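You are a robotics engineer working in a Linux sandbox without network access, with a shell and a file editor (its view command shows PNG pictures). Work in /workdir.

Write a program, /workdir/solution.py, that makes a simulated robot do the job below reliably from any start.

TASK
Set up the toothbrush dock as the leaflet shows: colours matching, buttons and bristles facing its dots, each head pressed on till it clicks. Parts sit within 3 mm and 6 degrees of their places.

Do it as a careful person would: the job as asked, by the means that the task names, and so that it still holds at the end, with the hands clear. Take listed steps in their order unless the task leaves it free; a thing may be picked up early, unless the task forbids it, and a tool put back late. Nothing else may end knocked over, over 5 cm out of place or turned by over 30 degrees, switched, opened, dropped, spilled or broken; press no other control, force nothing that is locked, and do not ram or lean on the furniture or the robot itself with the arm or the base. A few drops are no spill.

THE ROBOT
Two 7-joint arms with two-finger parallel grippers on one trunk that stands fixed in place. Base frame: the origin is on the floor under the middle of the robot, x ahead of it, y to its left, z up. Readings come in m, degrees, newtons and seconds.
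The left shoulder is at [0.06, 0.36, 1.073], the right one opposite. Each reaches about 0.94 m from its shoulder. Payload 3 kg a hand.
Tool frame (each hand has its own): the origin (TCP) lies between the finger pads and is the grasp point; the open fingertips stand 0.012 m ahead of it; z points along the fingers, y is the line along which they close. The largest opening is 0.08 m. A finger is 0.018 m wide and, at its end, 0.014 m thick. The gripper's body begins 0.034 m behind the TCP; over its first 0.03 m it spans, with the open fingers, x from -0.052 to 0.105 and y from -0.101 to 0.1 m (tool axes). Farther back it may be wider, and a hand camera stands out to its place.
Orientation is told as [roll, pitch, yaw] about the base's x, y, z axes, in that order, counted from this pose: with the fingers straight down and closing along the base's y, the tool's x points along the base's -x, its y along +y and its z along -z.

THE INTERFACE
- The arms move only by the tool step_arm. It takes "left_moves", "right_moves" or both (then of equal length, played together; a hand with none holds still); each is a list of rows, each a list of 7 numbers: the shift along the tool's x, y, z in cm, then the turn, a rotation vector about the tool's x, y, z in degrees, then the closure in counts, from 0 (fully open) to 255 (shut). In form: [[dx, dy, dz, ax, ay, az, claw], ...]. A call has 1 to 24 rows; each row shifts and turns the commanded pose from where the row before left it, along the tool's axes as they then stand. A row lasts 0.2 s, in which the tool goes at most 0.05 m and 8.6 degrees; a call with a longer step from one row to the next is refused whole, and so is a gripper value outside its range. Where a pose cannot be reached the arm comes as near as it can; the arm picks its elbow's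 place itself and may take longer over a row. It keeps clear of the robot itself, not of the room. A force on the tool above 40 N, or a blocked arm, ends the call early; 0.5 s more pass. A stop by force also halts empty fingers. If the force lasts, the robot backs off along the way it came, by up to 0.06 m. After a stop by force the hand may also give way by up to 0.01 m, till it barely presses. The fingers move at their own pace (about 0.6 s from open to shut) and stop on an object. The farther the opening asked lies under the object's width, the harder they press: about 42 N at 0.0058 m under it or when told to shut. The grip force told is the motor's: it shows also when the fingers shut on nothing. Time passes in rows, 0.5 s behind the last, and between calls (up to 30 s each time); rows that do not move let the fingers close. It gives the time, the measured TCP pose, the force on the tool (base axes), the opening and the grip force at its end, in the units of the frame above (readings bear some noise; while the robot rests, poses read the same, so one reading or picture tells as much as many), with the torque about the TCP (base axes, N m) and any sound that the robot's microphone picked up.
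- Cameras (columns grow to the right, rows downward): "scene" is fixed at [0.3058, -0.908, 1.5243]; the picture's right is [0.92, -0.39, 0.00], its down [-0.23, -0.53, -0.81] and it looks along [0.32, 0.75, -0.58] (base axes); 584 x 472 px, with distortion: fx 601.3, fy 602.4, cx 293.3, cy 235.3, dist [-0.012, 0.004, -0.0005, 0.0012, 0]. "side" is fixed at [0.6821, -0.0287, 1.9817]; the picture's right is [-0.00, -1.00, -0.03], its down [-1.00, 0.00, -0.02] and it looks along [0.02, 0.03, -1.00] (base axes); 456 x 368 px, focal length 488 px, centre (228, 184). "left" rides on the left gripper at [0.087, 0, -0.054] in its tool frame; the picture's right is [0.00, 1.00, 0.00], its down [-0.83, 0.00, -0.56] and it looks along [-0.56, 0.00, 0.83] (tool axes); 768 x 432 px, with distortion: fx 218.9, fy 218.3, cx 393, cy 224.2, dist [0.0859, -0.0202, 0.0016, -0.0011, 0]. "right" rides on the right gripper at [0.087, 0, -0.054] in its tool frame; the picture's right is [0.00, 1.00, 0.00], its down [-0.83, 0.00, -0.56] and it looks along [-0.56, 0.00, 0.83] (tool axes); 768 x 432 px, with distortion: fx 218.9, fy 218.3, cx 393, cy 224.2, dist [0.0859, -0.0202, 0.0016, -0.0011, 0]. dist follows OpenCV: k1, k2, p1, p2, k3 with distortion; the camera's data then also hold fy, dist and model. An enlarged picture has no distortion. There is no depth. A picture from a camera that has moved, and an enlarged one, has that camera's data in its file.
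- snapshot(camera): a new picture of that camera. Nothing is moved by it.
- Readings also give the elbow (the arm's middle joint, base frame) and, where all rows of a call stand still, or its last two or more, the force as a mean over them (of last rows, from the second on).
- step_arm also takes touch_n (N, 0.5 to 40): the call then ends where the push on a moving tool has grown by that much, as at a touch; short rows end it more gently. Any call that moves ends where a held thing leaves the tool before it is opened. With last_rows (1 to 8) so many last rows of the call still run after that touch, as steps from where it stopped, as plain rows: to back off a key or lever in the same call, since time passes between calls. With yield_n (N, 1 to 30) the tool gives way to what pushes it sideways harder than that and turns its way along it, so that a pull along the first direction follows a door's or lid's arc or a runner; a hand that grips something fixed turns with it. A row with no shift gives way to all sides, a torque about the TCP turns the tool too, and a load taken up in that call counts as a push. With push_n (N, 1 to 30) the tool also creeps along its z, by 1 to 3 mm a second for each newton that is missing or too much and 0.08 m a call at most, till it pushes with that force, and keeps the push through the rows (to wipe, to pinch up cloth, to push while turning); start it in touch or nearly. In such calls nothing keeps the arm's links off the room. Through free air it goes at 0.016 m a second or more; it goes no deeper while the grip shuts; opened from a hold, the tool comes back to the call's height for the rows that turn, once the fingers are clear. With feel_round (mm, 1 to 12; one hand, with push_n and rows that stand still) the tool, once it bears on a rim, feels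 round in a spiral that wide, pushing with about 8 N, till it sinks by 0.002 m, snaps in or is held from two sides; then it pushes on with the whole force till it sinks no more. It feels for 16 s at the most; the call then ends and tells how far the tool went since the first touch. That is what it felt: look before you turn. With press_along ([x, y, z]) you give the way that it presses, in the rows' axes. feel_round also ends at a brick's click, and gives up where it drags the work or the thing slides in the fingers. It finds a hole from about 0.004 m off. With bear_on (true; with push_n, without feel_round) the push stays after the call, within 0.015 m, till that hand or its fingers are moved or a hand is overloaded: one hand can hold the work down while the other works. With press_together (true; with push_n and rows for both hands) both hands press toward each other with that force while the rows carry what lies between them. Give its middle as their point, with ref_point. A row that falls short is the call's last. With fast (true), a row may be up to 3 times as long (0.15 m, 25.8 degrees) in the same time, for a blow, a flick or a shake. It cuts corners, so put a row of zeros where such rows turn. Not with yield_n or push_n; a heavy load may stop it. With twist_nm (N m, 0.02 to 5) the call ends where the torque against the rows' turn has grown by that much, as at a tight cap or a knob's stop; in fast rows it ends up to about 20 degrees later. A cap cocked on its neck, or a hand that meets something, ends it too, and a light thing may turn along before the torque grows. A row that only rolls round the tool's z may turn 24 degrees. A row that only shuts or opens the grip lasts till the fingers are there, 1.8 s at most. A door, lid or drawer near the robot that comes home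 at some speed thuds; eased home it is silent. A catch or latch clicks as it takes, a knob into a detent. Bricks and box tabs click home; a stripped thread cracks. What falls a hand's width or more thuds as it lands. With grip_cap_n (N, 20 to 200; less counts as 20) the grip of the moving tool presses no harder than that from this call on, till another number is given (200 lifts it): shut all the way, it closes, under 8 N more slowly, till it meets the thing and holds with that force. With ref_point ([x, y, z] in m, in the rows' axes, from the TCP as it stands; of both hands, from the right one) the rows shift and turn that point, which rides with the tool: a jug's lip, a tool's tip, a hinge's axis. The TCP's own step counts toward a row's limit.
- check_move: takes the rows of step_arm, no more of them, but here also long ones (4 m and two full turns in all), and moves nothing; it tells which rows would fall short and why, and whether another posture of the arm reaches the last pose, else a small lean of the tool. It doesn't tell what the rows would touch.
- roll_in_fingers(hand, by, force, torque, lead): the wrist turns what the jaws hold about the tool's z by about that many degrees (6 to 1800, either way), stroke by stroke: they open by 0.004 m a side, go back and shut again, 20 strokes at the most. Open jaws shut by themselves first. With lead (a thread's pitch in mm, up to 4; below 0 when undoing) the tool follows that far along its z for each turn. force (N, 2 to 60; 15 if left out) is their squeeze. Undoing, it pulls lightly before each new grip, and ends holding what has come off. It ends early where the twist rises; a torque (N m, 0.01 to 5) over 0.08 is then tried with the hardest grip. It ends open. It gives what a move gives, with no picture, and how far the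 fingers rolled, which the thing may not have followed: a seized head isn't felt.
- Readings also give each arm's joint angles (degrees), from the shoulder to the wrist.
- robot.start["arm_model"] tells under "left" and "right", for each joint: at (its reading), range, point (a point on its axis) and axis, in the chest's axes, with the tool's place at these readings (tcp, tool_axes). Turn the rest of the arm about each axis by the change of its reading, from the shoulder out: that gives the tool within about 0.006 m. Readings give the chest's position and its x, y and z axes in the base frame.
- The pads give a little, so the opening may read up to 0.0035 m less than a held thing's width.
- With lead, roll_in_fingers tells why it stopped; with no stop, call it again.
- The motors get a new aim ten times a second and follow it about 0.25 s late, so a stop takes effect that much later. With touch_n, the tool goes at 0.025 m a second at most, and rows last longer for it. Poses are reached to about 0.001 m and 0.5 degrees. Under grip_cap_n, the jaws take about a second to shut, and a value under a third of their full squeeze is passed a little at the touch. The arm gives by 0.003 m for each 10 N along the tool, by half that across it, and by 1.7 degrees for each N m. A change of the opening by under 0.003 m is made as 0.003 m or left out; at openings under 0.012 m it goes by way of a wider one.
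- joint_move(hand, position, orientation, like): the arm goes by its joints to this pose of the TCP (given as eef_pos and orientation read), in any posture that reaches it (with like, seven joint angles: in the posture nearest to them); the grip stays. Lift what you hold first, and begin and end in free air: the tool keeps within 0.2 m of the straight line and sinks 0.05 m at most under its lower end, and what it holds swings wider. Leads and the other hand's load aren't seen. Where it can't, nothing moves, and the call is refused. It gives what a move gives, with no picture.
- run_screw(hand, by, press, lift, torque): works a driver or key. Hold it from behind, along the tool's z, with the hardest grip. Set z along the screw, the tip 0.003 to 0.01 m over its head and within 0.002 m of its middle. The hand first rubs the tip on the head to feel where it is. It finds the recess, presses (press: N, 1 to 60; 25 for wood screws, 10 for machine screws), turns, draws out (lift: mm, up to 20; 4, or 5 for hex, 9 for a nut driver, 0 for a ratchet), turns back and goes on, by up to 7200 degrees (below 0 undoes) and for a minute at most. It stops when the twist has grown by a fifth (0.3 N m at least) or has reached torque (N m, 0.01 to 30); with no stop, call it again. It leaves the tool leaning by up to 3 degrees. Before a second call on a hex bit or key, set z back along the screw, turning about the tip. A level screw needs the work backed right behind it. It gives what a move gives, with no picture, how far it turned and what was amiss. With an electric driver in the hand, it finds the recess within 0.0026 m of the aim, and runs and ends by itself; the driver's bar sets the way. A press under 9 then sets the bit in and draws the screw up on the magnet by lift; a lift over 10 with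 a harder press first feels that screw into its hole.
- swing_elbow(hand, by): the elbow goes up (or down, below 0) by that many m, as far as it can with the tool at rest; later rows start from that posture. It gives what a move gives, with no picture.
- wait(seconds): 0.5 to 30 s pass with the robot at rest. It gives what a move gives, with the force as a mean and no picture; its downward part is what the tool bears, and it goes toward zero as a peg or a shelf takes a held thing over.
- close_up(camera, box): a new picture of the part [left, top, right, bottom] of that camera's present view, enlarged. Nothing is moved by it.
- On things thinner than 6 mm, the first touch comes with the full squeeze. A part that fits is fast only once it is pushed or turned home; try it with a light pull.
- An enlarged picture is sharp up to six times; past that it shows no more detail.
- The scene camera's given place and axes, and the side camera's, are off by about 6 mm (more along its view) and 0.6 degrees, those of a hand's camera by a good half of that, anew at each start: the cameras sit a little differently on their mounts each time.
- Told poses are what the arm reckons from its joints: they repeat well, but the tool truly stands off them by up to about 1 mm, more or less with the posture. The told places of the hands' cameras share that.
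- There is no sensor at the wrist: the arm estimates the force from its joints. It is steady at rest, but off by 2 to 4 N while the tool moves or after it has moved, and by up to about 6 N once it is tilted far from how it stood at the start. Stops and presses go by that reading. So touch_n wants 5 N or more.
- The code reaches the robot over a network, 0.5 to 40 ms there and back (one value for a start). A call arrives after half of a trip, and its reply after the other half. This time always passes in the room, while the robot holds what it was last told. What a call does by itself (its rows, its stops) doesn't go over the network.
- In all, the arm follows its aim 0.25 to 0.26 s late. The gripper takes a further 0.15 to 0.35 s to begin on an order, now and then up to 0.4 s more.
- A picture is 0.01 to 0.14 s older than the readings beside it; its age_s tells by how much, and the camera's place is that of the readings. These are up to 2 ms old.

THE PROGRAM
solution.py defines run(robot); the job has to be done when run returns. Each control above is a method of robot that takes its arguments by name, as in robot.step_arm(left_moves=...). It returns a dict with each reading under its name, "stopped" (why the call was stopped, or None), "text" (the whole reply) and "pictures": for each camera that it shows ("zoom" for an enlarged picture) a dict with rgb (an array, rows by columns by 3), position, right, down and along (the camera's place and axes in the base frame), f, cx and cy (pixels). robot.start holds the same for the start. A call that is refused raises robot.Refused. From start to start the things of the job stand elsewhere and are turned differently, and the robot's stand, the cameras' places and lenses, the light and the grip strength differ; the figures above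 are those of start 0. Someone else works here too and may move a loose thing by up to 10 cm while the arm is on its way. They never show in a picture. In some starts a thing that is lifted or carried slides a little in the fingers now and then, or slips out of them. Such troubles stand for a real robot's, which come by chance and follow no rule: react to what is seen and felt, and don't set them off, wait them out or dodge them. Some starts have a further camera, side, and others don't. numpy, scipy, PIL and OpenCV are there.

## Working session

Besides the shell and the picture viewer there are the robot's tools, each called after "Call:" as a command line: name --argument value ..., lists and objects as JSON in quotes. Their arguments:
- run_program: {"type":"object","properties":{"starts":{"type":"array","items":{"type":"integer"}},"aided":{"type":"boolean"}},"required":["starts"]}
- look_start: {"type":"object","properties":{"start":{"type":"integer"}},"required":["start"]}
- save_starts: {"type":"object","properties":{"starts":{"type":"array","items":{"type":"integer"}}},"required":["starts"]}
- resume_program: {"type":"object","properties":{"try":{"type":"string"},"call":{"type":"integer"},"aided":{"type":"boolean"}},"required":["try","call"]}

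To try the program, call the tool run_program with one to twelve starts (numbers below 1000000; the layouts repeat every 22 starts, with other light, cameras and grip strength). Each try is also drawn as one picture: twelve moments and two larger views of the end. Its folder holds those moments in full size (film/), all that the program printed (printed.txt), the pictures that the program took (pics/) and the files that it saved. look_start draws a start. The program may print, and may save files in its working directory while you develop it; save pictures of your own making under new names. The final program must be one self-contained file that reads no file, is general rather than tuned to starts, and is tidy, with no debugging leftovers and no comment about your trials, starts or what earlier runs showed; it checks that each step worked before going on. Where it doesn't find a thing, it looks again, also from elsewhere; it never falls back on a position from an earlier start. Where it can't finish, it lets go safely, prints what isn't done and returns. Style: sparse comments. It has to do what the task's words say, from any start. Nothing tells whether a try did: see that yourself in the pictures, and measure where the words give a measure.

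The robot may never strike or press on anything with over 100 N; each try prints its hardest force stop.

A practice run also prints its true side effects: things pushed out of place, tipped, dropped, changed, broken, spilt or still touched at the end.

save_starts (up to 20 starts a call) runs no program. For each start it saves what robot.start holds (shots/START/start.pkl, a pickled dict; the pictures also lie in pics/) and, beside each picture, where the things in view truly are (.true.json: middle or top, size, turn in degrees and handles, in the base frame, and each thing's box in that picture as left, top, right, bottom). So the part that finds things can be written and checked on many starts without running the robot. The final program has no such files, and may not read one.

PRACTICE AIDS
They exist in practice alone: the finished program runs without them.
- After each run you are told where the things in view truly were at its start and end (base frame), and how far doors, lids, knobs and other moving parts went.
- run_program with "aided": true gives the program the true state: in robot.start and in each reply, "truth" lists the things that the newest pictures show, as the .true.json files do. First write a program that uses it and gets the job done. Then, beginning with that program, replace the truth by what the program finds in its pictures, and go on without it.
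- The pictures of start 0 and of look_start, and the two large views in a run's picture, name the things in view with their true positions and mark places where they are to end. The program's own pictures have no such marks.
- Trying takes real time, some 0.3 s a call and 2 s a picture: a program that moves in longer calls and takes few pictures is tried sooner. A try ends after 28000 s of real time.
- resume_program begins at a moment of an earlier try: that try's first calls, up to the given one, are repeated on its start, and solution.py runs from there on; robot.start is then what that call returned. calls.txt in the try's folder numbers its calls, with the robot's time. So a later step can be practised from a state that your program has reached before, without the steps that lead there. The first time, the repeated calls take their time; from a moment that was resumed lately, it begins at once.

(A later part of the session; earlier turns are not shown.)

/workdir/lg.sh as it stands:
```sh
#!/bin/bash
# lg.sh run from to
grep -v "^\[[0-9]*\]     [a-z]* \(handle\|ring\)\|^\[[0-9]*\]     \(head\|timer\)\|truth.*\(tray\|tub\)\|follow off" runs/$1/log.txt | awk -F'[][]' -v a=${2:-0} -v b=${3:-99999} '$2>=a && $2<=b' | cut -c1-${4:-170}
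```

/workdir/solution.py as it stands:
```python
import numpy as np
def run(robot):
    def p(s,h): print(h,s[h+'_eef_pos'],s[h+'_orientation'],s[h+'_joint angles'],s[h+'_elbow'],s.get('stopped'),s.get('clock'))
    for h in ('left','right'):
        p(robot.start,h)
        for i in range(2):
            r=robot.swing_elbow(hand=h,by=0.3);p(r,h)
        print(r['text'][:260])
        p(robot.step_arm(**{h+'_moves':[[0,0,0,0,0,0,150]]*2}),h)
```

Call:
resume_program --try "016_start11" --call 379

```text
start 11: the program ran to its end; ended at 689 s after 6 calls; force stops 0; side effects: none; picture: runs/018_start11/film.png
truly, at the start (base frame, m): toothbrush dock middle [0.702, -0.111, 0.755], turned -38.0 degrees; blue toothbrush handle middle [0.737, 0.245, 0.82], turned -62.0 degrees; blue marker ring middle [0.696, -0.47, 0.75], turned 138.0 degrees; pink toothbrush handle middle [0.659, 0.13, 0.82], turned -127.0 degrees; pink marker ring middle [0.676, -0.532, 0.744], turned -111.0 degrees; green toothbrush handle middle [0.744, 0.135, 0.82], turned -77.0 degrees; green marker ring middle [0.654, -0.305, 0.75], turned -92.0 degrees; orange toothbrush handle middle [0.653, 0.24, 0.82], turned -37.0 degrees; orange marker ring middle [0.689, -0.414, 0.75], turned 109.0 degrees; sand timer middle [0.826, 0.196, 0.791], turned -87.0 degrees; brush head middle [0.772, -0.308, 0.792], turned -112.0 degrees; brush head middle [0.77, -0.357, 0.792], turned -77.0 degrees; brush head middle [0.769, -0.406, 0.792], turned -57.0 degrees; brush head middle [0.767, -0.452, 0.792], turned -102.0 degrees; brush head tray middle [0.711, -0.379, 0.753], turned -92.0 degrees; handle tray middle [0.741, 0.19, 0.753], turned -87.0 degrees
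truly, at the end (base frame, m): toothbrush dock middle [0.669, -0.084, 0.755], turned 60.0 degrees; blue toothbrush handle middle [0.616, -0.163, 0.822], turned 60.0 degrees; blue marker ring middle [0.615, -0.163, 0.87], turned 168.0 degrees; pink toothbrush handle middle [0.64, -0.122, 0.822], turned 61.0 degrees; pink marker ring middle [0.64, -0.122, 0.87], turned -30.0 degrees; green toothbrush handle middle [0.664, -0.08, 0.822], turned 60.0 degrees; green marker ring middle [0.664, -0.08, 0.87], turned 100.0 degrees; orange toothbrush handle middle [0.687, -0.039, 0.822], turned 59.0 degrees; orange marker ring middle [0.688, -0.039, 0.87], turned 139.0 degrees; sand timer middle [0.826, 0.196, 0.791], turned -86.0 degrees; brush head middle [0.689, -0.039, 0.917], turned 61.0 degrees; brush head middle [0.665, -0.081, 0.917], turned 60.0 degrees; brush head middle [0.642, -0.123, 0.918], turned 60.0 degrees; brush head middle [0.617, -0.164, 0.917], turned 59.0 degrees; brush head tray middle [0.711, -0.378, 0.753], turned -92.0 degrees
left [0.4798, 0.399, 1.0801] [0.3, 0.1, 0.1] [-118.3, 44.7, 123.0, 138.0, -38.1, 74.5, 26.2] [0.0302, 0.561, 1.3291] None 681.3
left [0.4799, 0.3988, 1.0804] [0.3, 0.1, 0.1] [-147.5, 27.3, 145.5, 140.0, -17.1, 64.1, 8.9] [0.0141, 0.445, 1.385] None 682.7
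left [0.48, 0.3989, 1.0804] [0.3, 0.1, 0.1] [-157.9, 24.7, 154.8, 140.3, -11.9, 62.9, 4.6] [0.0142, 0.4168, 1.3908] None 683.8
clock: 683.8
left_eef_pos: [0.48, 0.3989, 1.0804]
left_orientation: [0.3, 0.1, 0.1]
left_force: [1.2, -0.1, 0.9]
left_torque: [-0.07, 0.07, 0.02]
left_grip_width: 0.0313
left_gripper_force: 0.1
left_joint angles: [-157.9, 24.7, 154.8, 140.3, -11.9, 62.9, 4.6]

left [0.4799, 0.3992, 1.0806] [0.3, 0.0, 0.1] [-157.9, 24.8, 154.8, 140.3, -12.0, 62.9, 4.6] [0.013, 0.417, 1.3911] None 684.7
right [0.4821, -0.399, 1.0815] [0.0, 0.4, 0.3] [-80.5, -53.8, 61.1, 136.2, 45.4, 81.3, -42.9] [0.0931, -0.1201, 1.292] None 681.3
right [0.4822, -0.3994, 1.081] [0.0, 0.5, -0.2] [-17.0, -22.1, 10.9, 139.8, 4.5, 62.5, -8.8] [0.023, -0.332, 1.3962] None 686.9
right [0.4822, -0.3988, 1.0816] [0.0, 0.4, -0.2] [-17.1, -22.1, 11.0, 139.7, 4.6, 62.5, -8.9] [0.023, -0.332, 1.3962] None 687.7
clock: 687.7
left_eef_pos: [0.4797, 0.3994, 1.0808]
left_orientation: [0.3, 0.1, 0.1]
left_force: [1.0, -0.5, -0.1]
left_torque: [-0.05, 0.14, -0.1]
left_grip_width: 0.0313
left_gripper_force: 0.1
left_joint angles: [-157.9, 24.7, 154.8, 140.3, -11.9, 62.9, 4.
right [0.4822, -0.3988, 1.0816] [0.0, 0.4, -0.2] [-17.1, -22.1, 11.0, 139.7, 4.6, 62.5, -8.9] [0.023, -0.332, 1.3962] None 689.0
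```

```bash
cd /workdir && ./lg.sh 016_start13 122 146 150 | grep -v "grip " | tail -14; ./lg.sh 016_start13 224 275 150 | grep "pink\|lower\|grip 0"; ./lg.sh 016_start8 222 255 150 | grep "blue\|lower\|grip 0"; grep -h "truth green marker" runs/016_start4/log.txt runs/016_start14/log.txt | awk -F'[][]' '$2<180'
```

```text
[131]   lower [ 0.5 -0.4 -0.4] 0.4 F [ 0.3  0.3 -0.1]
[135]       truth orange toothbrush handle [0.707, -0.049, 0.863] h -36.0 tilt 1 foot 0.789
[135]   in hand orange handle 0.80/0.99 0.83/0.99 w 22.4 change [-0.6  0.3  0.8] [ 0.7 -0.5  0. ]
[135]   seat 0.95/0.00 moved [-0.3  0.2 -0. ] foot off [-3.1 -1.9 40.6] 0.7
[137]   lower [0.5 0.1 0.2] 0.2 F [ 0.3  0.5 -1.5]
[138]       truth orange toothbrush handle [0.71, -0.047, 0.85] h -36.0 tilt 0 foot 0.776
[138]   in hand orange handle 0.85/0.99 0.87/0.99 w 22.4 change [ 0.1 -0.  -0.1] [ 0.1  0.1 -0. ]
[138]   seat 0.93/0.00 moved [ 0.1  0.4 -0. ] foot off [ 0.3 -0.3 27.2] 0.1
[140]   lower [-0.3 -0.5 -0.1] 0.2 F [ 1.2 -0.5 -0.8]
[143]       truth orange toothbrush handle [0.709, -0.048, 0.822] h -37.0 tilt 0 foot 0.748
[143]   seat 0.86/0.00 moved [ 0.3 -0.1 -0. ] foot off  
[145]   seat 0.71/0.00 moved [ 0.4 -0.2 -0. ] foot off  
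[145] TROUBLE the orange handle does not sit right
[145]   VERIFY orange handle 0.91/0.95 0.96/0.00 0.50/0.87 [-0.2  0.  -0.2] yaw -6.5 tilt 0.2 None
[225]   locate pink ring 0.98/0.67 [649.2, -471.6, 746.0] h-180.0 t0.1 moved [ 1.4 -2.7 -0. ] 0.1 True
[225]   choose pink ring right cost 5.9 open 26 tilt 0 in-part 180 take h30 put h60  1.7s
[228]   locate pink ring 1.00/0.36 0.99/0.37 [649.3, -471.8, 746.0] h-180.0 t0.2 moved [ 0.2 -0.1  0. ] 0.1 True
[228]   choose pink ring right cost 5.8 open 26 tilt 0 in-part 180 take h30 put h60  1.3s
[230]   lower [-0.2 -0.3  0.6] 0.4 F [-0.6 -1.7 -1. ]
[232]   lower [-0.  -0.5  9.6] 0.4 F [ 1.1 -1.3  1.4]
[232] TROUBLE the pink ring was not gripped
[236]       truth pink marker ring [0.649, -0.472, 0.75] h 77.0 tilt 0 foot 0.746
[249]   choose pink ring right cost 4.7 open 26 tilt 0 in-part -180 take h0 put h30  1.0s
[252] TROUBLE the pink ring is not where it was
[252]   locate pink ring 0.74/0.34 0.95/0.27 [651.2, -469.8, 746.0] h-150.0 t0.2 moved [0. 0. 0.] 0.0 True
[224]   locate blue ring 0.99/1.00 [708.1, -476.8, 740.8] h-180.0 t0.0 moved [-0.4 -0.1  0.1] 0.0 True
[224]   choose blue ring right cost 3.0 open 31 tilt 0 in-part 180 take h-70 put h-40  1.2s
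[226]   lower [ 1.  -0.3  0.4] 0.3 F [1.  2.2 1.6]
[227]   lower [-0.2 -0.5  0.2] 0.3 F [1.5 0.7 1.7]
[228]   grip 0 -> 0.0
[229] TROUBLE the blue ring was not gripped
[236]       truth blue marker ring [0.664, -0.518, 0.744] h -20.0 tilt 0 foot 0.74
[249]   choose blue ring right cost 1.3 open 31 tilt 0 in-part 180 take h-0 put h40  0.2s
[252]   locate blue ring 1.00/1.00 [665.3, -518.9, 740.8] h-180.0 t0.1 moved [-0.2  1.   0.1] 0.1 True
[252]   choose blue ring right cost 1.0 open 31 tilt 0 in-part 180 take h0 put h40  0.2s
[254]   lower [ 0.3 -0.9  0.3] 0.6 F [1.1 0.6 0. ]
[255]   lower [-0.4  0.4 -0.3] 0.4 F [0.4 0.4 0.5]
```

```bash
cd /workdir && wc -l src/* && cat mk.sh && cat src/a_base.py
```

```text
  219 src/a_base.py
  119 src/b_shapes.py
  253 src/c_vision.py
  275 src/d_scene.py
  178 src/e_plan.py
  403 src/f_job.py
 1447 total
#!/bin/bash
cd /workdir; cat src/[a-z]_*.py > solution.py
[ "$1" = dev ] && cat dev.py >> solution.py
python3 -c "import solution" && wc -l solution.py
"""Sets up the toothbrush dock: handles, marker rings, brush heads, then the sand timer.

Poses are 4x4 matrices in metres. A part's frame has its origin in the foot, z along
its axis and x towards its button or bristles. The dock's frame lies in the mouth of
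the middle hole, with x towards the dots and y towards the timer's hole.
"""
import collections
import contextlib
import itertools
import re

import cv2
import numpy as np
from scipy.ndimage import gaussian_filter1d, maximum_filter1d
from scipy.optimize import least_squares
from scipy.spatial import ConvexHull, cKDTree
from scipy.spatial.transform import Rotation

MM = 0.001
X, Y, Z = np.eye(3)
FINGERS_DOWN = np.diag([-1.0, 1.0, -1.0])
CAMERA_PLACE = np.array([0.087, 0.0, -0.054])


class Trouble(Exception):
    """A step did not work out and may be tried again."""


def turn(axis, degrees):
    return cv2.Rodrigues(np.radians(degrees) * np.asarray(axis, float))[0]


def pose(place=(0, 0, 0), axes=np.eye(3)):
    T = np.eye(4)
    T[:3, :3], T[:3, 3] = axes, place
    return T


def inverse(T):
    return pose(-T[:3, 3] @ T[:3, :3], T[:3, :3].T)


def apply(T, points):
    return np.asarray(points) @ T[:3, :3].T + T[:3, 3]


def raised(T, by):
    return pose(by * Z) @ T


def level_with(T, other):
    return raised(T, other[2, 3] - T[2, 3])


def unit(v):
    return v / np.maximum(np.linalg.norm(v, axis=-1, keepdims=True), 1e-12)


def wrap(degrees):
    return (degrees + 180) % 360 - 180


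def bearing(v):
    return float(np.degrees(np.arctan2(v[1], v[0])))


def angle(a, b):
    return float(np.degrees(np.arccos(np.clip(unit(a) @ unit(b), -1, 1))))


def gap(A, B):
    """Distance and angle between two poses."""
    cosine = (np.trace(A[:3, :3].T @ B[:3, :3]) - 1) / 2
    return np.linalg.norm(A[:3, 3] - B[:3, 3]), float(np.degrees(np.arccos(np.clip(cosine, -1, 1))))


def near(A, B, metres, degrees):
    distance, turned_by = gap(A, B)
    return distance < metres and turned_by < degrees


def swing(a, b):
    """Rotation vector, in degrees, that takes direction a to b the shortest way."""
    return unit(np.cross(a, b)) * angle(a, b)


def hand_axes(heading, tilt=0.0):
    """The camera trails the heading; a tilt points the fingers along the heading."""
    return turn(Z, heading) @ turn(Y, -tilt) @ FINGERS_DOWN


def told_camera(picture):
    u, _, vt = np.linalg.svd(np.array([picture[k] for k in ("right", "down", "along")]).T)
    return pose(picture["position"], u @ vt)


class Arm:
    def __init__(self, robot, name):
        self.robot, self.name = robot, name
        self.side = 1 if name == "left" else -1
        joint = robot.start["arm_model"][name]["point"][0]
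        self.shoulder = np.array(robot.start["chest position"]) + joint
        self.load = self.held = self.gripped = None
        self.clicked = False
        self.read(robot.start)
        self.aim, self.opening = self.pose, self.width
        self.lens = robot.snapshot(camera=name)["pictures"][name]
        self.camera = inverse(self.pose) @ told_camera(self.lens)
        self.mount, self.gains = np.zeros(6), np.ones(3, np.float32)
        self.rest = pose((0.48, 0.4 * self.side, 1.08), hand_axes(0))
        self.table = None

    @property
    def body(self):
        """Points of the hand and of what it holds, in the tool's frame."""
        return HAND.cloud if self.load is None else np.vstack([HAND.cloud, apply(self.held, self.load.shape.cloud)])

    def read(self, reply):
        told = Rotation.from_euler("xyz", reply[self.name + "_orientation"], degrees=True)
        self.pose = pose(reply[self.name + "_eef_pos"], told.as_matrix() @ FINGERS_DOWN)
        self.width = reply[self.name + "_grip_width"]
        self.force = np.array(reply[self.name + "_force"])
        self.clicked |= bool(re.search("heard.*(snap|click)", reply["text"]))
        if self.load:
            self.load.pose = self.pose @ self.held

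    def twist(self, T):
        """Degrees from the middle of the wrist's range, and the heading at that middle."""
        R, away = T[..., :3, :3] @ FINGERS_DOWN, T[..., :3, 3] - self.shoulder
        heading = np.degrees(np.arctan2(R[..., 1, 0] - R[..., 0, 1], R[..., 0, 0] + R[..., 1, 1]))
        middle = np.degrees(np.arctan2(away[..., 1], away[..., 0])) - 45 * self.side
        return wrap(heading - middle), middle

    def wrist(self, T):
        along, flange = T[..., :3, 2], T[..., :3, 3] - 0.207 * T[..., :3, 2]
        back = self.shoulder - flange
        return flange + 0.088 * unit(back - along * (back * along).sum(-1, keepdims=True))

    def forearm(self, T):
        wrist = self.wrist(T)
        return wrist + np.outer([0, 0.05, 0.1, 0.15, 0.2], unit(self.shoulder + 0.1 * Z - wrist))

    def strain(self, T):
        """A cost that grows towards the limits of the arm and is endless beyond them."""
        stretch, twist = np.linalg.norm(self.wrist(T) - self.shoulder, axis=-1), np.abs(self.twist(T)[0])
        cost = (np.maximum(stretch - 0.67, 0) / 0.03) ** 2 + (np.maximum(twist - 135, 0) / 18) ** 2
        return np.where((stretch > 0.715) | (twist > 160), np.inf, cost)

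    def split(self, T):
        return np.r_[T[:3, 3], swing(-Z, T[:3, 2]), sum(self.twist(T))]

    def between(self, A, B, step, swivel):
        a, b = self.split(A), self.split(B)
        degrees = np.linalg.norm(b[3:6] - a[3:6]) + abs(b[6] - a[6])
        n = max(1, int(np.ceil(max(np.linalg.norm(b[:3] - a[:3]) / step, degrees / swivel))))
        return [pose(q[:3], turn(q[3:6], 1) @ hand_axes(q[6])) for q in np.linspace(a, b, n + 1)[1:]]

    def path(self, goals, step, swivel):
        return [T for A, B in zip(goals, goals[1:]) for T in self.between(A, B, step, swivel)]

    def rows(self, poses):
        claw = int(np.clip(round(255 * (1 - self.opening / 0.08)), 0, 255))
        steps = [inverse(A) @ B for A, B in zip([self.aim] + poses, poses)]
        return [[*(100 * D[:3, 3]).tolist(), *Rotation.from_matrix(D[:3, :3]).as_rotvec(degrees=True).tolist(), claw]
                for D in steps]

    def play(self, poses, **options):
        """Runs the poses as rows; tells whether they all ran."""
        for i in range(0, len(poses), 24):
            batch = poses[i:i + 24]
            try:
                reply = self.robot.step_arm(**{self.name + "_moves": self.rows(batch)}, **options)
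            except self.robot.Refused as refusal:
                raise Trouble(f"a move was refused: {refusal}") from refusal
            self.read(reply)
            passed = self.path([self.aim, *batch], 0.2 * MM, 1) if reply["stopped"] else batch[-1:]
            self.aim = min(passed, key=lambda T: np.dot(gap(T, self.pose), (1, MM)))
            if self.load and self.width < 2.5 * MM:
                lost, self.load = self.load, None
                raise Trouble(f"the {lost} slipped out")
            if reply["stopped"]:
                return False
        return True

    def move(self, *goals, step=0.03, **options):
        poses = self.path([self.aim, *goals], step, 7.5)
        return self.play(poses + poses[-1:], **options)

    def reach(self, T, **options):
        """A short move that makes up for the offset between aim and pose."""
        return self.move(T @ inverse(self.pose) @ self.aim, **options)

    def lower(self, T, touch=7):
        """Goes down to the pose or to a touch, and gives the height that is left."""
        for _ in range(4):
            before = self.pose[2, 3]
            if self.reach(T, step=0.006, touch_n=touch) or before - self.pose[2, 3] < 1.5 * MM:
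                break
        return self.pose[2, 3] - T[2, 3]

    def grip(self, opening):
        self.opening = opening
        self.play([self.aim])

    def look(self, points=None):
        """An enlarged picture round the points, or a wide one."""
        lens = self.lens
        size = np.array(lens["rgb"].shape[1::-1])
        middle, half = size * [0.51, 0.47], size / 3
        if points is not None:
            local = apply(inverse(self.pose @ self.camera), points)
            local[:, 2] = np.maximum(local[:, 2], 0.6 * np.linalg.norm(local[:, :2], axis=1))
            matrix = np.array([[lens["f"], 0, lens["cx"]], [0, lens.get("fy", lens["f"]), lens["cy"]], [0, 0, 1]])
            pixels = cv2.projectPoints(local, np.zeros(3), np.zeros(3), matrix, np.array(lens.get("dist", np.zeros(5))))[0]
            low, high = pixels.min((0, 1)), pixels.max((0, 1))
            middle, half = (low + high) / 2, np.clip((high - low) / 2 + 9, size / 14, size / 2)
        middle = np.clip(middle, half, size - half)
        frame = [int(v) for v in (*(middle - half), *(middle + half))]
        return View(self, self.robot.close_up(camera=self.name, box=frame)["pictures"]["zoom"])
```

```bash
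cd /workdir && cat src/b_shapes.py src/c_vision.py
```

```text
class Shape:
    """Convex solids, each given by its corners in millimetres. That share of the tinted ones shows their colour."""

    def __init__(self, spacing, plain=(), tinted=(), share=0.7, edges_within=None):
        self.share, self.planes, lines, skin = share, [], [], []
        chance = np.random.default_rng(0)
        for index, corners in enumerate([*plain, *tinted]):
            hull = ConvexHull(np.asarray(corners, float) * MM)
            self.planes.append(np.unique(hull.equations.round(7), axis=0))
            for face, (triangle, neighbours) in enumerate(zip(hull.points[hull.simplices], hull.neighbors)):
                normal = hull.equations[face, :3]
                for k, other in enumerate(neighbours):
                    a, b, beyond = triangle[k - 1], triangle[k - 2], hull.equations[other, :3]
                    n = int(np.linalg.norm(b - a) / (spacing * MM) + chance.random())
                    if other > face and normal @ beyond < 0.99999:
                        lines += [np.r_[a + (b - a) * (i + 0.5) / n, unit(b - a), normal, beyond] for i in range(n)]
                area = np.linalg.norm(np.cross(triangle[1] - triangle[0], triangle[2] - triangle[0])) / 2
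                n = int(area / (1.5 * spacing * MM) ** 2 + chance.random())
                skin += [np.r_[w @ triangle, normal, index >= len(plain)] for w in chance.dirichlet([1, 1, 1], n)]
        self.lines, self.skin = np.array(lines), np.array(skin)
        self.tint = self.skin[self.skin[:, 6] > 0, :6]
        points = np.vstack([self.lines[:, :3], self.skin[:, :3]])
        self.cloud = points[np.unique(np.round(points / (1.2 * spacing * MM)), axis=0, return_index=True)[1]]
        self.low, self.high = points.min(0), points.max(0)
        self.middle, self.size = (self.low + self.high) / 2, np.linalg.norm(self.high - self.low)
        if edges_within:
            low, high = np.array(edges_within).T * MM
            self.lines = self.lines[((self.lines[:, :3] > low) & (self.lines[:, :3] < high)).all(1)]

    def hides(self, points, eye):
        hidden = np.zeros(len(points), bool)
        for planes in self.planes:
            start = points @ planes[:, :3].T + planes[:, 3] + 0.03 * MM
            slope = (eye - points) @ planes[:, :3].T
            crossing = -start / np.where(np.abs(slope) < 1e-12, 1e-12, slope)
            enters = np.where(slope < 0, crossing, 0).max(1).clip(0)
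            hidden |= enters < np.where(slope >= 0, crossing, 1).min(1)
        return hidden

    def outline(self, eye):
        """Points and directions of the contours and creases that show from the eye."""
        ray = eye - self.lines[:, :3]
        a, b = self.lines[:, 6:9], self.lines[:, 9:]
        front_a, front_b = (ray * a).sum(1) > 0, (ray * b).sum(1) > 0
        lines = self.lines[(front_a != front_b) | (front_a & ((a * b).sum(1) < 0.5))]
        return lines[~self.hides(lines[:, :3], eye), :6]

    def patches(self, eye):
        facing = self.tint[(unit(eye - self.tint[:, :3]) * self.tint[:, 3:]).sum(1) > 0.3, :3]
        return facing[~self.hides(facing, eye)]


def turned(*profile, at=(0, 0), sides=32):
    spokes = np.arange(sides) * 2 * np.pi / sides
    return [(at[0] + r * np.cos(a), at[1] + r * np.sin(a), z) for z, r in profile for a in spokes]


def box(xs, ys, zs):
    return list(itertools.product(xs, ys, zs))


def slab(half_x, half_y, radius, zs):
    return [p for x, y, _ in box((radius - half_x, half_x - radius), (radius - half_y, half_y - radius), (0,))
            for p in turned((zs[0], radius), (zs[1], radius), at=(x, y), sides=16)]


def plate(xs, *half_outline):
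    return [(x, side * y, z) for x in xs for side in (1, -1) for y, z in half_outline]


HOLE_PITCH, HOLE_DEPTH, DOCK_HEIGHT, DOT_AHEAD = 48 * MM, 22 * MM, 30 * MM, 31 * MM
TRAY_FLOOR, TRAY_HALF = 6 * MM, np.array([135, 115]) * MM

DOCK_MARKS = ([turned((-1, 13.55), (0.05, 13.55), at=(0, 48 * k)) for k in range(-2, 3)]
              + [turned((-1, 7.25), (0.05, 7.25), at=(31, 48 * k)) for k in range(-2, 2)])
DOCK = Shape(4, [[(x + 6, y, z) for x, y, z in slab(42, 125, 16, (-30, 0))], *DOCK_MARKS])
DOCK_FACE = Shape(3, [slab(60, 140, 5, (-2, 0)), *DOCK_MARKS], edges_within=[(-50, 50), (-120, 120), (-1, 1)])
TRAY_RIM = Shape(4, [slab(135, 115, 12, (14, 16))])
TRAY_WALLS = Shape(3, [box((-130, 130), (y - 2, y + 2), (0, 18)) for y in (-113, 113)]
                   + [box((x - 2, x + 2), (-110, 110), (0, 18)) for x in (-133, 133)])
TUB = Shape(6, [slab(150, 94, 20, (0, 90))], edges_within=[(-160, -80), (-100, 100), (80, 100)])
LEAFLET = Shape(12, [[(x + 0.45 * z, y, z) for x, y, z in box((0, 3), (-300, 300), (0, 290))]])
CUP = Shape(4, [turned((0, 17.5), (20, 17.5), sides=16)])
PEG = Shape(3, [turned((0, 5.5), (7, 5.5), sides=8)])

HANDLE_BODY = turned((0, 11.8), (1.5, 13), (74, 13), (100, 12), (118, 10.6))
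BODY = Shape(6, [HANDLE_BODY])
BUTTON = Shape(0.6, [[(x, y, 79.6 + z) for y, z, _ in turned((0, 5.05), sides=24)
                      for x in (13 - 0.06 * z, np.sqrt((12.95 - z / 26) ** 2 - y * y))]])
SHAPES = {
    "dock": DOCK,
    "handle": Shape(2, [turned((117, 6), (126, 6)), turned((125, 2), (146, 2), (147, 1.4), sides=16),
                        turned((28.9, 13.1), (30.1, 13.1))], [HANDLE_BODY]),
    "ring": Shape(0.8, [turned((-0.05, 7.25), (8.1, 7.25)), turned((-0.05, 9.9), (8.05, 9.9))],
                  [turned((0, 9.9), (0.6, 10.5), (7.4, 10.5), (8, 9.9))]),
    "head": Shape(1.2, [turned((0, 7.9), (13.6, 7.7), (46, 3.2)), turned((38, 4.25), (63, 3.05)),
                        plate((-2.2, 2), (2, 60.1), (5.7, 66), (5.7, 80.9), (2.8, 85.5)),
                        plate((1, 11.2), (3.2, 65.4), (4.5, 66.7), (4.5, 81.5), (3.2, 82.8))],
                  [plate((1, 11.25), (4.55, 71.3), (4.55, 80.2))], 0.4),
    "timer": Shape(2, [turned((11, 12.5), (79, 12.5))],
                   [turned((0, 11.5), (1.5, 13), (12, 13)), turned((78, 13), (88.5, 13), (90, 11.5))], 0.4),
}
FINGER = np.array([[(-9, 9), (0, 14), (-7.5, 12)], [(-10, 10), (0, 20), (-20, -7.5)], [(-11, 11), (0, 26), (-34, -20)]])
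PALM = np.array([[(-21, 21), (-103, 103), (-60, -34)], [(-25, 25), (-103, 103), (-114, -60)],
                 [(-56, -21), (-17, 17), (-84, -46)], [(76, 113), (-13, 13), (-85, -51)],
                 [(21, 85), (-13, 13), (-100, -74)], [(-45, 45), (-45, 95), (-260, -114)]])


def hand_boxes(opening):
    """Boxes as (box, axis, low or high) in the tool's frame; the six finger boxes come first."""
    finger = FINGER * MM + np.array([0, opening / 2, 0])[:, None]
    other = finger.copy()
    other[:, 1] = -finger[:, 1, ::-1]
    return np.concatenate([finger, other, PALM * MM])


HAND = Shape(5, [box(*sides / MM) for sides in hand_boxes(0.038)])


class View:
    """An enlarged picture of a hand's camera, with the hand as it then stood."""

    def __init__(self, arm, picture):
        self.arm, self.opening = arm, arm.width
        self.rgb = picture["rgb"].astype(np.float32)
        self.focal, self.centre = picture["f"], np.array([picture["cx"], picture["cy"]])
        self.limit = np.array(self.rgb.shape[1::-1]) - 1
        self.told = told_camera(picture)
        self.hand = self.told @ inverse(arm.camera)
        self.maps = {}

    @property
    def camera(self):
        return self.told @ pose(self.arm.mount[:3], turn(self.arm.mount[3:], 1))

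    def project(self, points):
        local = apply(inverse(self.camera), points)
        return local[..., :2] / np.maximum(local[..., 2:], 1e-3) * self.focal + self.centre

    def at_height(self, pixel, z):
        camera = self.camera
        ray = camera[:3, :3] @ np.r_[(pixel - self.centre) / self.focal, 1]
        return camera[:3, 3] + ray * (z - camera[2, 3]) / min(ray[2], -1e-3)

    def shows(self, points):
        """Which points lie in the picture and not behind a finger."""
        pixels = self.project(points)
        if "free" not in self.maps:
            free = np.ones(self.rgb.shape[:2], np.uint8)
            for sides in hand_boxes(self.opening)[:6]:
                corners = self.project(apply(self.hand, box(*(sides + [-MM, MM]))))
                cv2.fillConvexPoly(free, cv2.convexHull(corners.astype(np.int32)), 0)
            self.maps["free"] = free
        return (pixels > 4).all(-1) & (pixels < self.limit - 4).all(-1) & (self.pick(self.maps["free"], pixels) > 0)

    def pick(self, image, pixels):
        cell = np.clip(pixels + 0.5, 0, self.limit).astype(int)
        return image[cell[..., 1], cell[..., 0]]

    def sample(self, pixels):
        return cv2.remap(self.rgb, pixels.astype(np.float32), None, cv2.INTER_LINEAR, borderMode=cv2.BORDER_REPLICATE)

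    def edges(self, blur):
        if ("edges", blur) not in self.maps:
            if "edges" not in self.maps:
                self.maps["edges"] = edge_map(self.rgb)
            self.maps["edges", blur] = cv2.GaussianBlur(self.maps["edges"], None, blur) * (1 + blur / 3)
        return self.maps["edges", blur]

    def tint(self, hue, blur=0):
        """How surely each pixel has the hue."""
        if ("tint", hue, blur) not in self.maps:
            if blur:
                found = cv2.GaussianBlur(self.tint(hue), None, blur)
            else:
                balanced = cv2.GaussianBlur(self.rgb, None, 0.7) * self.arm.gains
                h, s, v = cv2.split(cv2.cvtColor(balanced, cv2.COLOR_RGB2HSV))
                least = float(np.interp(hue, [22, 45, 110, 190, 230, 320], [0.36, 0.25, 0.2, 0.36, 0.33, 0.12]))
                found = (np.clip((19 - np.abs(wrap(h - hue))) / 6, 0, 1) * np.clip(2.5 * s / least - 2, 0, 1)
                         * np.clip((s * v - 7) / 8, 0, 1))
            self.maps["tint", hue, blur] = found
        return self.maps["tint", hue, blur]


def best_views(views, place):
    showing = [view for view in views if view.shows(place[None])[0]]
    return sorted(showing, key=lambda view: np.linalg.norm(view.camera[:3, 3] - place) / view.focal)[:3]


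def edge_map(rgb):
    """Edges as vectors at twice their normal's angle, of a length that levels off at 1."""
    level = np.log(cv2.GaussianBlur(rgb, None, 0.9) + 25)
    gx, gy = (cv2.Sobel(level, -1, dx, 1 - dx, scale=1 / 8) for dx in (1, 0))
    xx, yy, xy = (gx * gx).sum(2), (gy * gy).sum(2), (gx * gy).sum(2)
    return np.dstack([xx - yy, 2 * xy]) / (xx + yy + 0.002)[..., None]


def doubled(normals):
    return np.c_[normals[:, 0] ** 2 - normals[:, 1] ** 2, 2 * normals[:, 0] * normals[:, 1]]


class Sighting:
    """What a view should show of a shape, and how that moves when the frame moves."""

    def __init__(self, view, shape, T, frame, screens):
        self.view, eye = view, view.camera[:3, 3]
        lines, patches = (f(apply(inverse(T), eye)) for f in (shape.outline, shape.patches))
        points = apply(T, np.vstack([lines[:, :3], patches]))
        seen = view.shows(points)
        for screen, S in screens:
            seen[seen] = ~screen.hides(apply(inverse(S), points[seen]), apply(inverse(S), eye))
        lines, points = lines[seen[:len(lines)]], points[seen]
        self.count, self.local, self.pixels = len(lines), lines[:, :3], view.project(points)
        along = unit(view.project(points[:self.count] + 1e-4 * lines[:, 3:] @ T[:3, :3].T) - self.pixels[:self.count])
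        self.normals = along[:, ::-1] * [-1, 1]
        moves = [*frame[:3, :3].T, *(np.radians(np.cross(axis, points - frame[:3, 3])) for axis in frame[:3, :3].T)]
        self.motion = np.stack([view.project(points + 1e-5 * m) - self.pixels for m in moves], -1) / 1e-5
        self.across = np.einsum("ni,nij->nj", self.normals, self.motion[:self.count])
        self.scale = view.focal * MM / np.linalg.norm(apply(T, shape.middle) - eye)

    def scores(self, steps, hue, blur):
        pixels = self.pixels + np.einsum("nij,sj->sni", self.motion, steps, optimize=True)
        score = (self.view.pick(self.view.edges(blur), pixels[:, :self.count]) * doubled(self.normals)).sum(2).mean(1)
        if hue is not None and len(self.pixels) > self.count:
            score += self.view.pick(self.view.tint(hue, blur), pixels[:, self.count:]).mean(1)
        return score

    def offsets(self, reach):
        """Pixels from each contour point to the best edge across it, and whether there is one."""
        s = np.arange(-np.ceil(reach) - 2, np.ceil(reach) + 2.1, 0.5)
        level = self.view.sample(self.pixels[:self.count, None] + s[:, None] * self.normals[:, None]) + 25
        level /= level.mean(1, keepdims=True)
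        slope = np.linalg.norm(gaussian_filter1d(level, 1.6, axis=1, order=1), axis=2) * 2
        a, b, c = slope[:, :-2], slope[:, 1:-1], slope[:, 2:]
        worth = np.where((b > a) & (b >= c) & (b > 0.02), np.sqrt(b), 0) * np.exp(-(s[1:-1] / reach) ** 2)
        best = np.arange(self.count), worth.argmax(1)
        fraction = (a - c)[best] / np.minimum((a - 2 * b + c)[best], -1e-9) / 4
        return s[1:-1][best[1]] + fraction, worth[best] > 0


def nudge(frame, step):
    return frame @ pose(step[:3], turn(step[3:], 1)) @ inverse(frame)


class Fit:
    """Lays a shape onto views. The spread (mm, degrees) is about the frame's axes."""

    def __init__(self, shape, T, views, spread, hue=None, frame=None, screens=()):
        self.shape, self.views, self.hue, self.screens = shape, views, hue, screens
        self.start, self.frame = T, T if frame is None else frame
        self.spread = np.array(spread, float) * [MM, MM, MM, 1, 1, 1]
        self.step = np.zeros(6)
        self.support = self.colour = 0.0
        self.front_known = True
        self.matches = []
        if self.search():
            self.refine()

    @property
    def pose(self):
        return nudge(self.frame, self.step) @ self.start

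    @property
    def middle(self):
        return apply(self.pose, self.shape.middle)

    @property
    def quality(self):
        return self.support * (1 if self.hue is None else min(1.0, self.colour / self.shape.share))

    def sightings(self):
        frame = nudge(self.frame, self.step) @ self.frame
        found = [Sighting(view, self.shape, self.pose, frame, self.screens) for view in self.views]
        return [s for s in found if s.count >= 12]

    def search(self):
        chance = np.random.default_rng(0)
        scatter = np.diag(self.spread)
        for _ in range(3):
            sightings = self.sightings()
            if not sightings:
                return False
            shift = np.zeros(6)
            for _ in range(2):
                steps = shift + np.vstack([np.zeros(6), chance.normal(size=(300, 6))]) @ scatter.T
                score = -0.01 * (((self.step + steps) / self.spread) ** 2).sum(1)
                for s in sightings:
                    blur = np.sqrt(((s.across @ scatter) ** 2).sum(1).mean()) / 4
                    score += s.scores(steps, self.hue, 2 ** int(np.clip(np.log2(blur + 1), 0, 4))) / len(sightings)
                best = steps[np.argsort(-score)[:20]]
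                shift = best[:5].mean(0)
                scatter = np.linalg.cholesky((best - shift).T @ (best - shift) / 20 + 0.15 * scatter @ scatter.T)
            self.step += shift
        return True

    def refine(self):
        for width in (0.8, 0.5, 0.3, 0.3):
            sightings = self.sightings()
            if not sightings:
                return
            reach = [max(width * s.scale, 4 * width) for s in sightings]
            found = [s.offsets(r) for s, r in zip(sightings, reach)]
            J = np.vstack([s.across / r for s, r in zip(sightings, reach)])
            wanted = np.concatenate([f[0] / r for f, r in zip(found, reach)])
            valid = np.concatenate([f[1] for f in found])
            shift, prior = np.zeros(6), np.diag(self.spread ** -2)
            for _ in range(4):
                weight = 0.5 * valid / (1 + (2 * (wanted - J @ shift)) ** 2) ** 2
                shift = np.linalg.solve((J.T * weight) @ J + prior, (J.T * weight) @ wanted - prior @ self.step)
            self.step += shift
        good = [ok & (np.abs(offset - s.across @ shift) < r) for s, r, (offset, ok) in zip(sightings, reach, found)]
        self.matches = [(s.view, s.local[g], (s.pixels[:s.count] + offset[:, None] * s.normals)[g], s.normals[g])
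                        for s, g, (offset, _) in zip(sightings, good, found)]
        aligned = [(s.view.pick(s.view.edges(1), s.pixels[:s.count]) * doubled(s.normals)).sum(1) > 0.1 for s in sightings]
        self.support = float((np.concatenate(good) & np.concatenate(aligned)).mean())
        if self.hue is not None:
            tint = np.concatenate([s.view.pick(s.view.tint(self.hue), s.pixels[s.count:]) for s in sightings])
            self.colour = float(tint.mean()) if len(tint) else self.shape.share


class Plan:
    """The edges of several views, laid out on a level plane over the work area."""
    CELL, CORNER, SIZE = 2 * MM, np.array([0.4, -0.85]), (750, 350)

    def __init__(self, views, z):
        self.z = z
        cells = np.stack(np.meshgrid(np.arange(self.SIZE[0]), np.arange(self.SIZE[1]))[::-1], -1)
        points = np.dstack([self.CORNER + self.CELL * cells, np.full(cells.shape[:2], z)])
        total, count = 0, 0
        for view in views:
            seen = cv2.erode(view.shows(points).astype(np.float32), np.ones((5, 5)))[..., None]
            total, count = total + seen * edge_map(view.sample(view.project(points))), count + seen
        self.edges = np.float32(total / np.maximum(count, 1))

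    def search(self, shape, height, headings):
        """Scores and poses of the places where the shape's edges at that height fit, best first."""
        lines = shape.outline(100 * Z)
        lines = lines[np.abs(lines[:, 2] - height) < MM]
        half = int(np.abs(np.hypot(lines[:, 0], lines[:, 1])).max() / self.CELL) + 2
        padded = cv2.copyMakeBorder(self.edges, half, half, half, half, cv2.BORDER_CONSTANT)
        best, facing = np.full(self.edges.shape[:2], -1.0), np.zeros(self.edges.shape[:2])
        for heading in headings:
            R = turn(Z, heading)
            cells = np.round(lines[:, :3] @ R.T / self.CELL).astype(int) + half
            template = np.zeros((2 * half + 1, 2 * half + 1, 2), np.float32)
            np.add.at(template, (cells[:, 0], cells[:, 1]), doubled((lines[:, 3:] @ R.T)[:, :2] * [-1, 1]) / len(lines))
            score = cv2.matchTemplate(padded, template, cv2.TM_CCORR)
            facing[score > best] = heading
            best = np.maximum(best, score)
        while True:
            cell = np.unravel_index(best.argmax(), best.shape)
            yield best[cell], pose([*(self.CORNER + self.CELL * np.array(cell)), self.z - height], turn(Z, facing[cell]))
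            cv2.circle(best, (int(cell[1]), int(cell[0])), 10, -1.0, -1)


def calibrate(arm, fits, dock):
    """Finds how the camera sits on the hand from views of the dock. Gives the dock's pose and the misfit in pixels."""
    matches = [match for fit in fits for match in fit.matches]
    spread = np.array([4 * MM] * 3 + [0.35] * 3)

    def placed(x):
        return dock @ pose(x[6:9] * MM, turn(Z, x[9]))

    def misses(x):
        arm.mount = x[:6] * spread
        return np.concatenate([x[:6]] + [((view.project(apply(placed(x), local)) - pixels) * normals).sum(1)
                                         for view, local, pixels, normals in matches])

    best = least_squares(misses, np.zeros(10), loss="soft_l1").x
    return placed(best), float(np.abs(misses(best)).mean())
```

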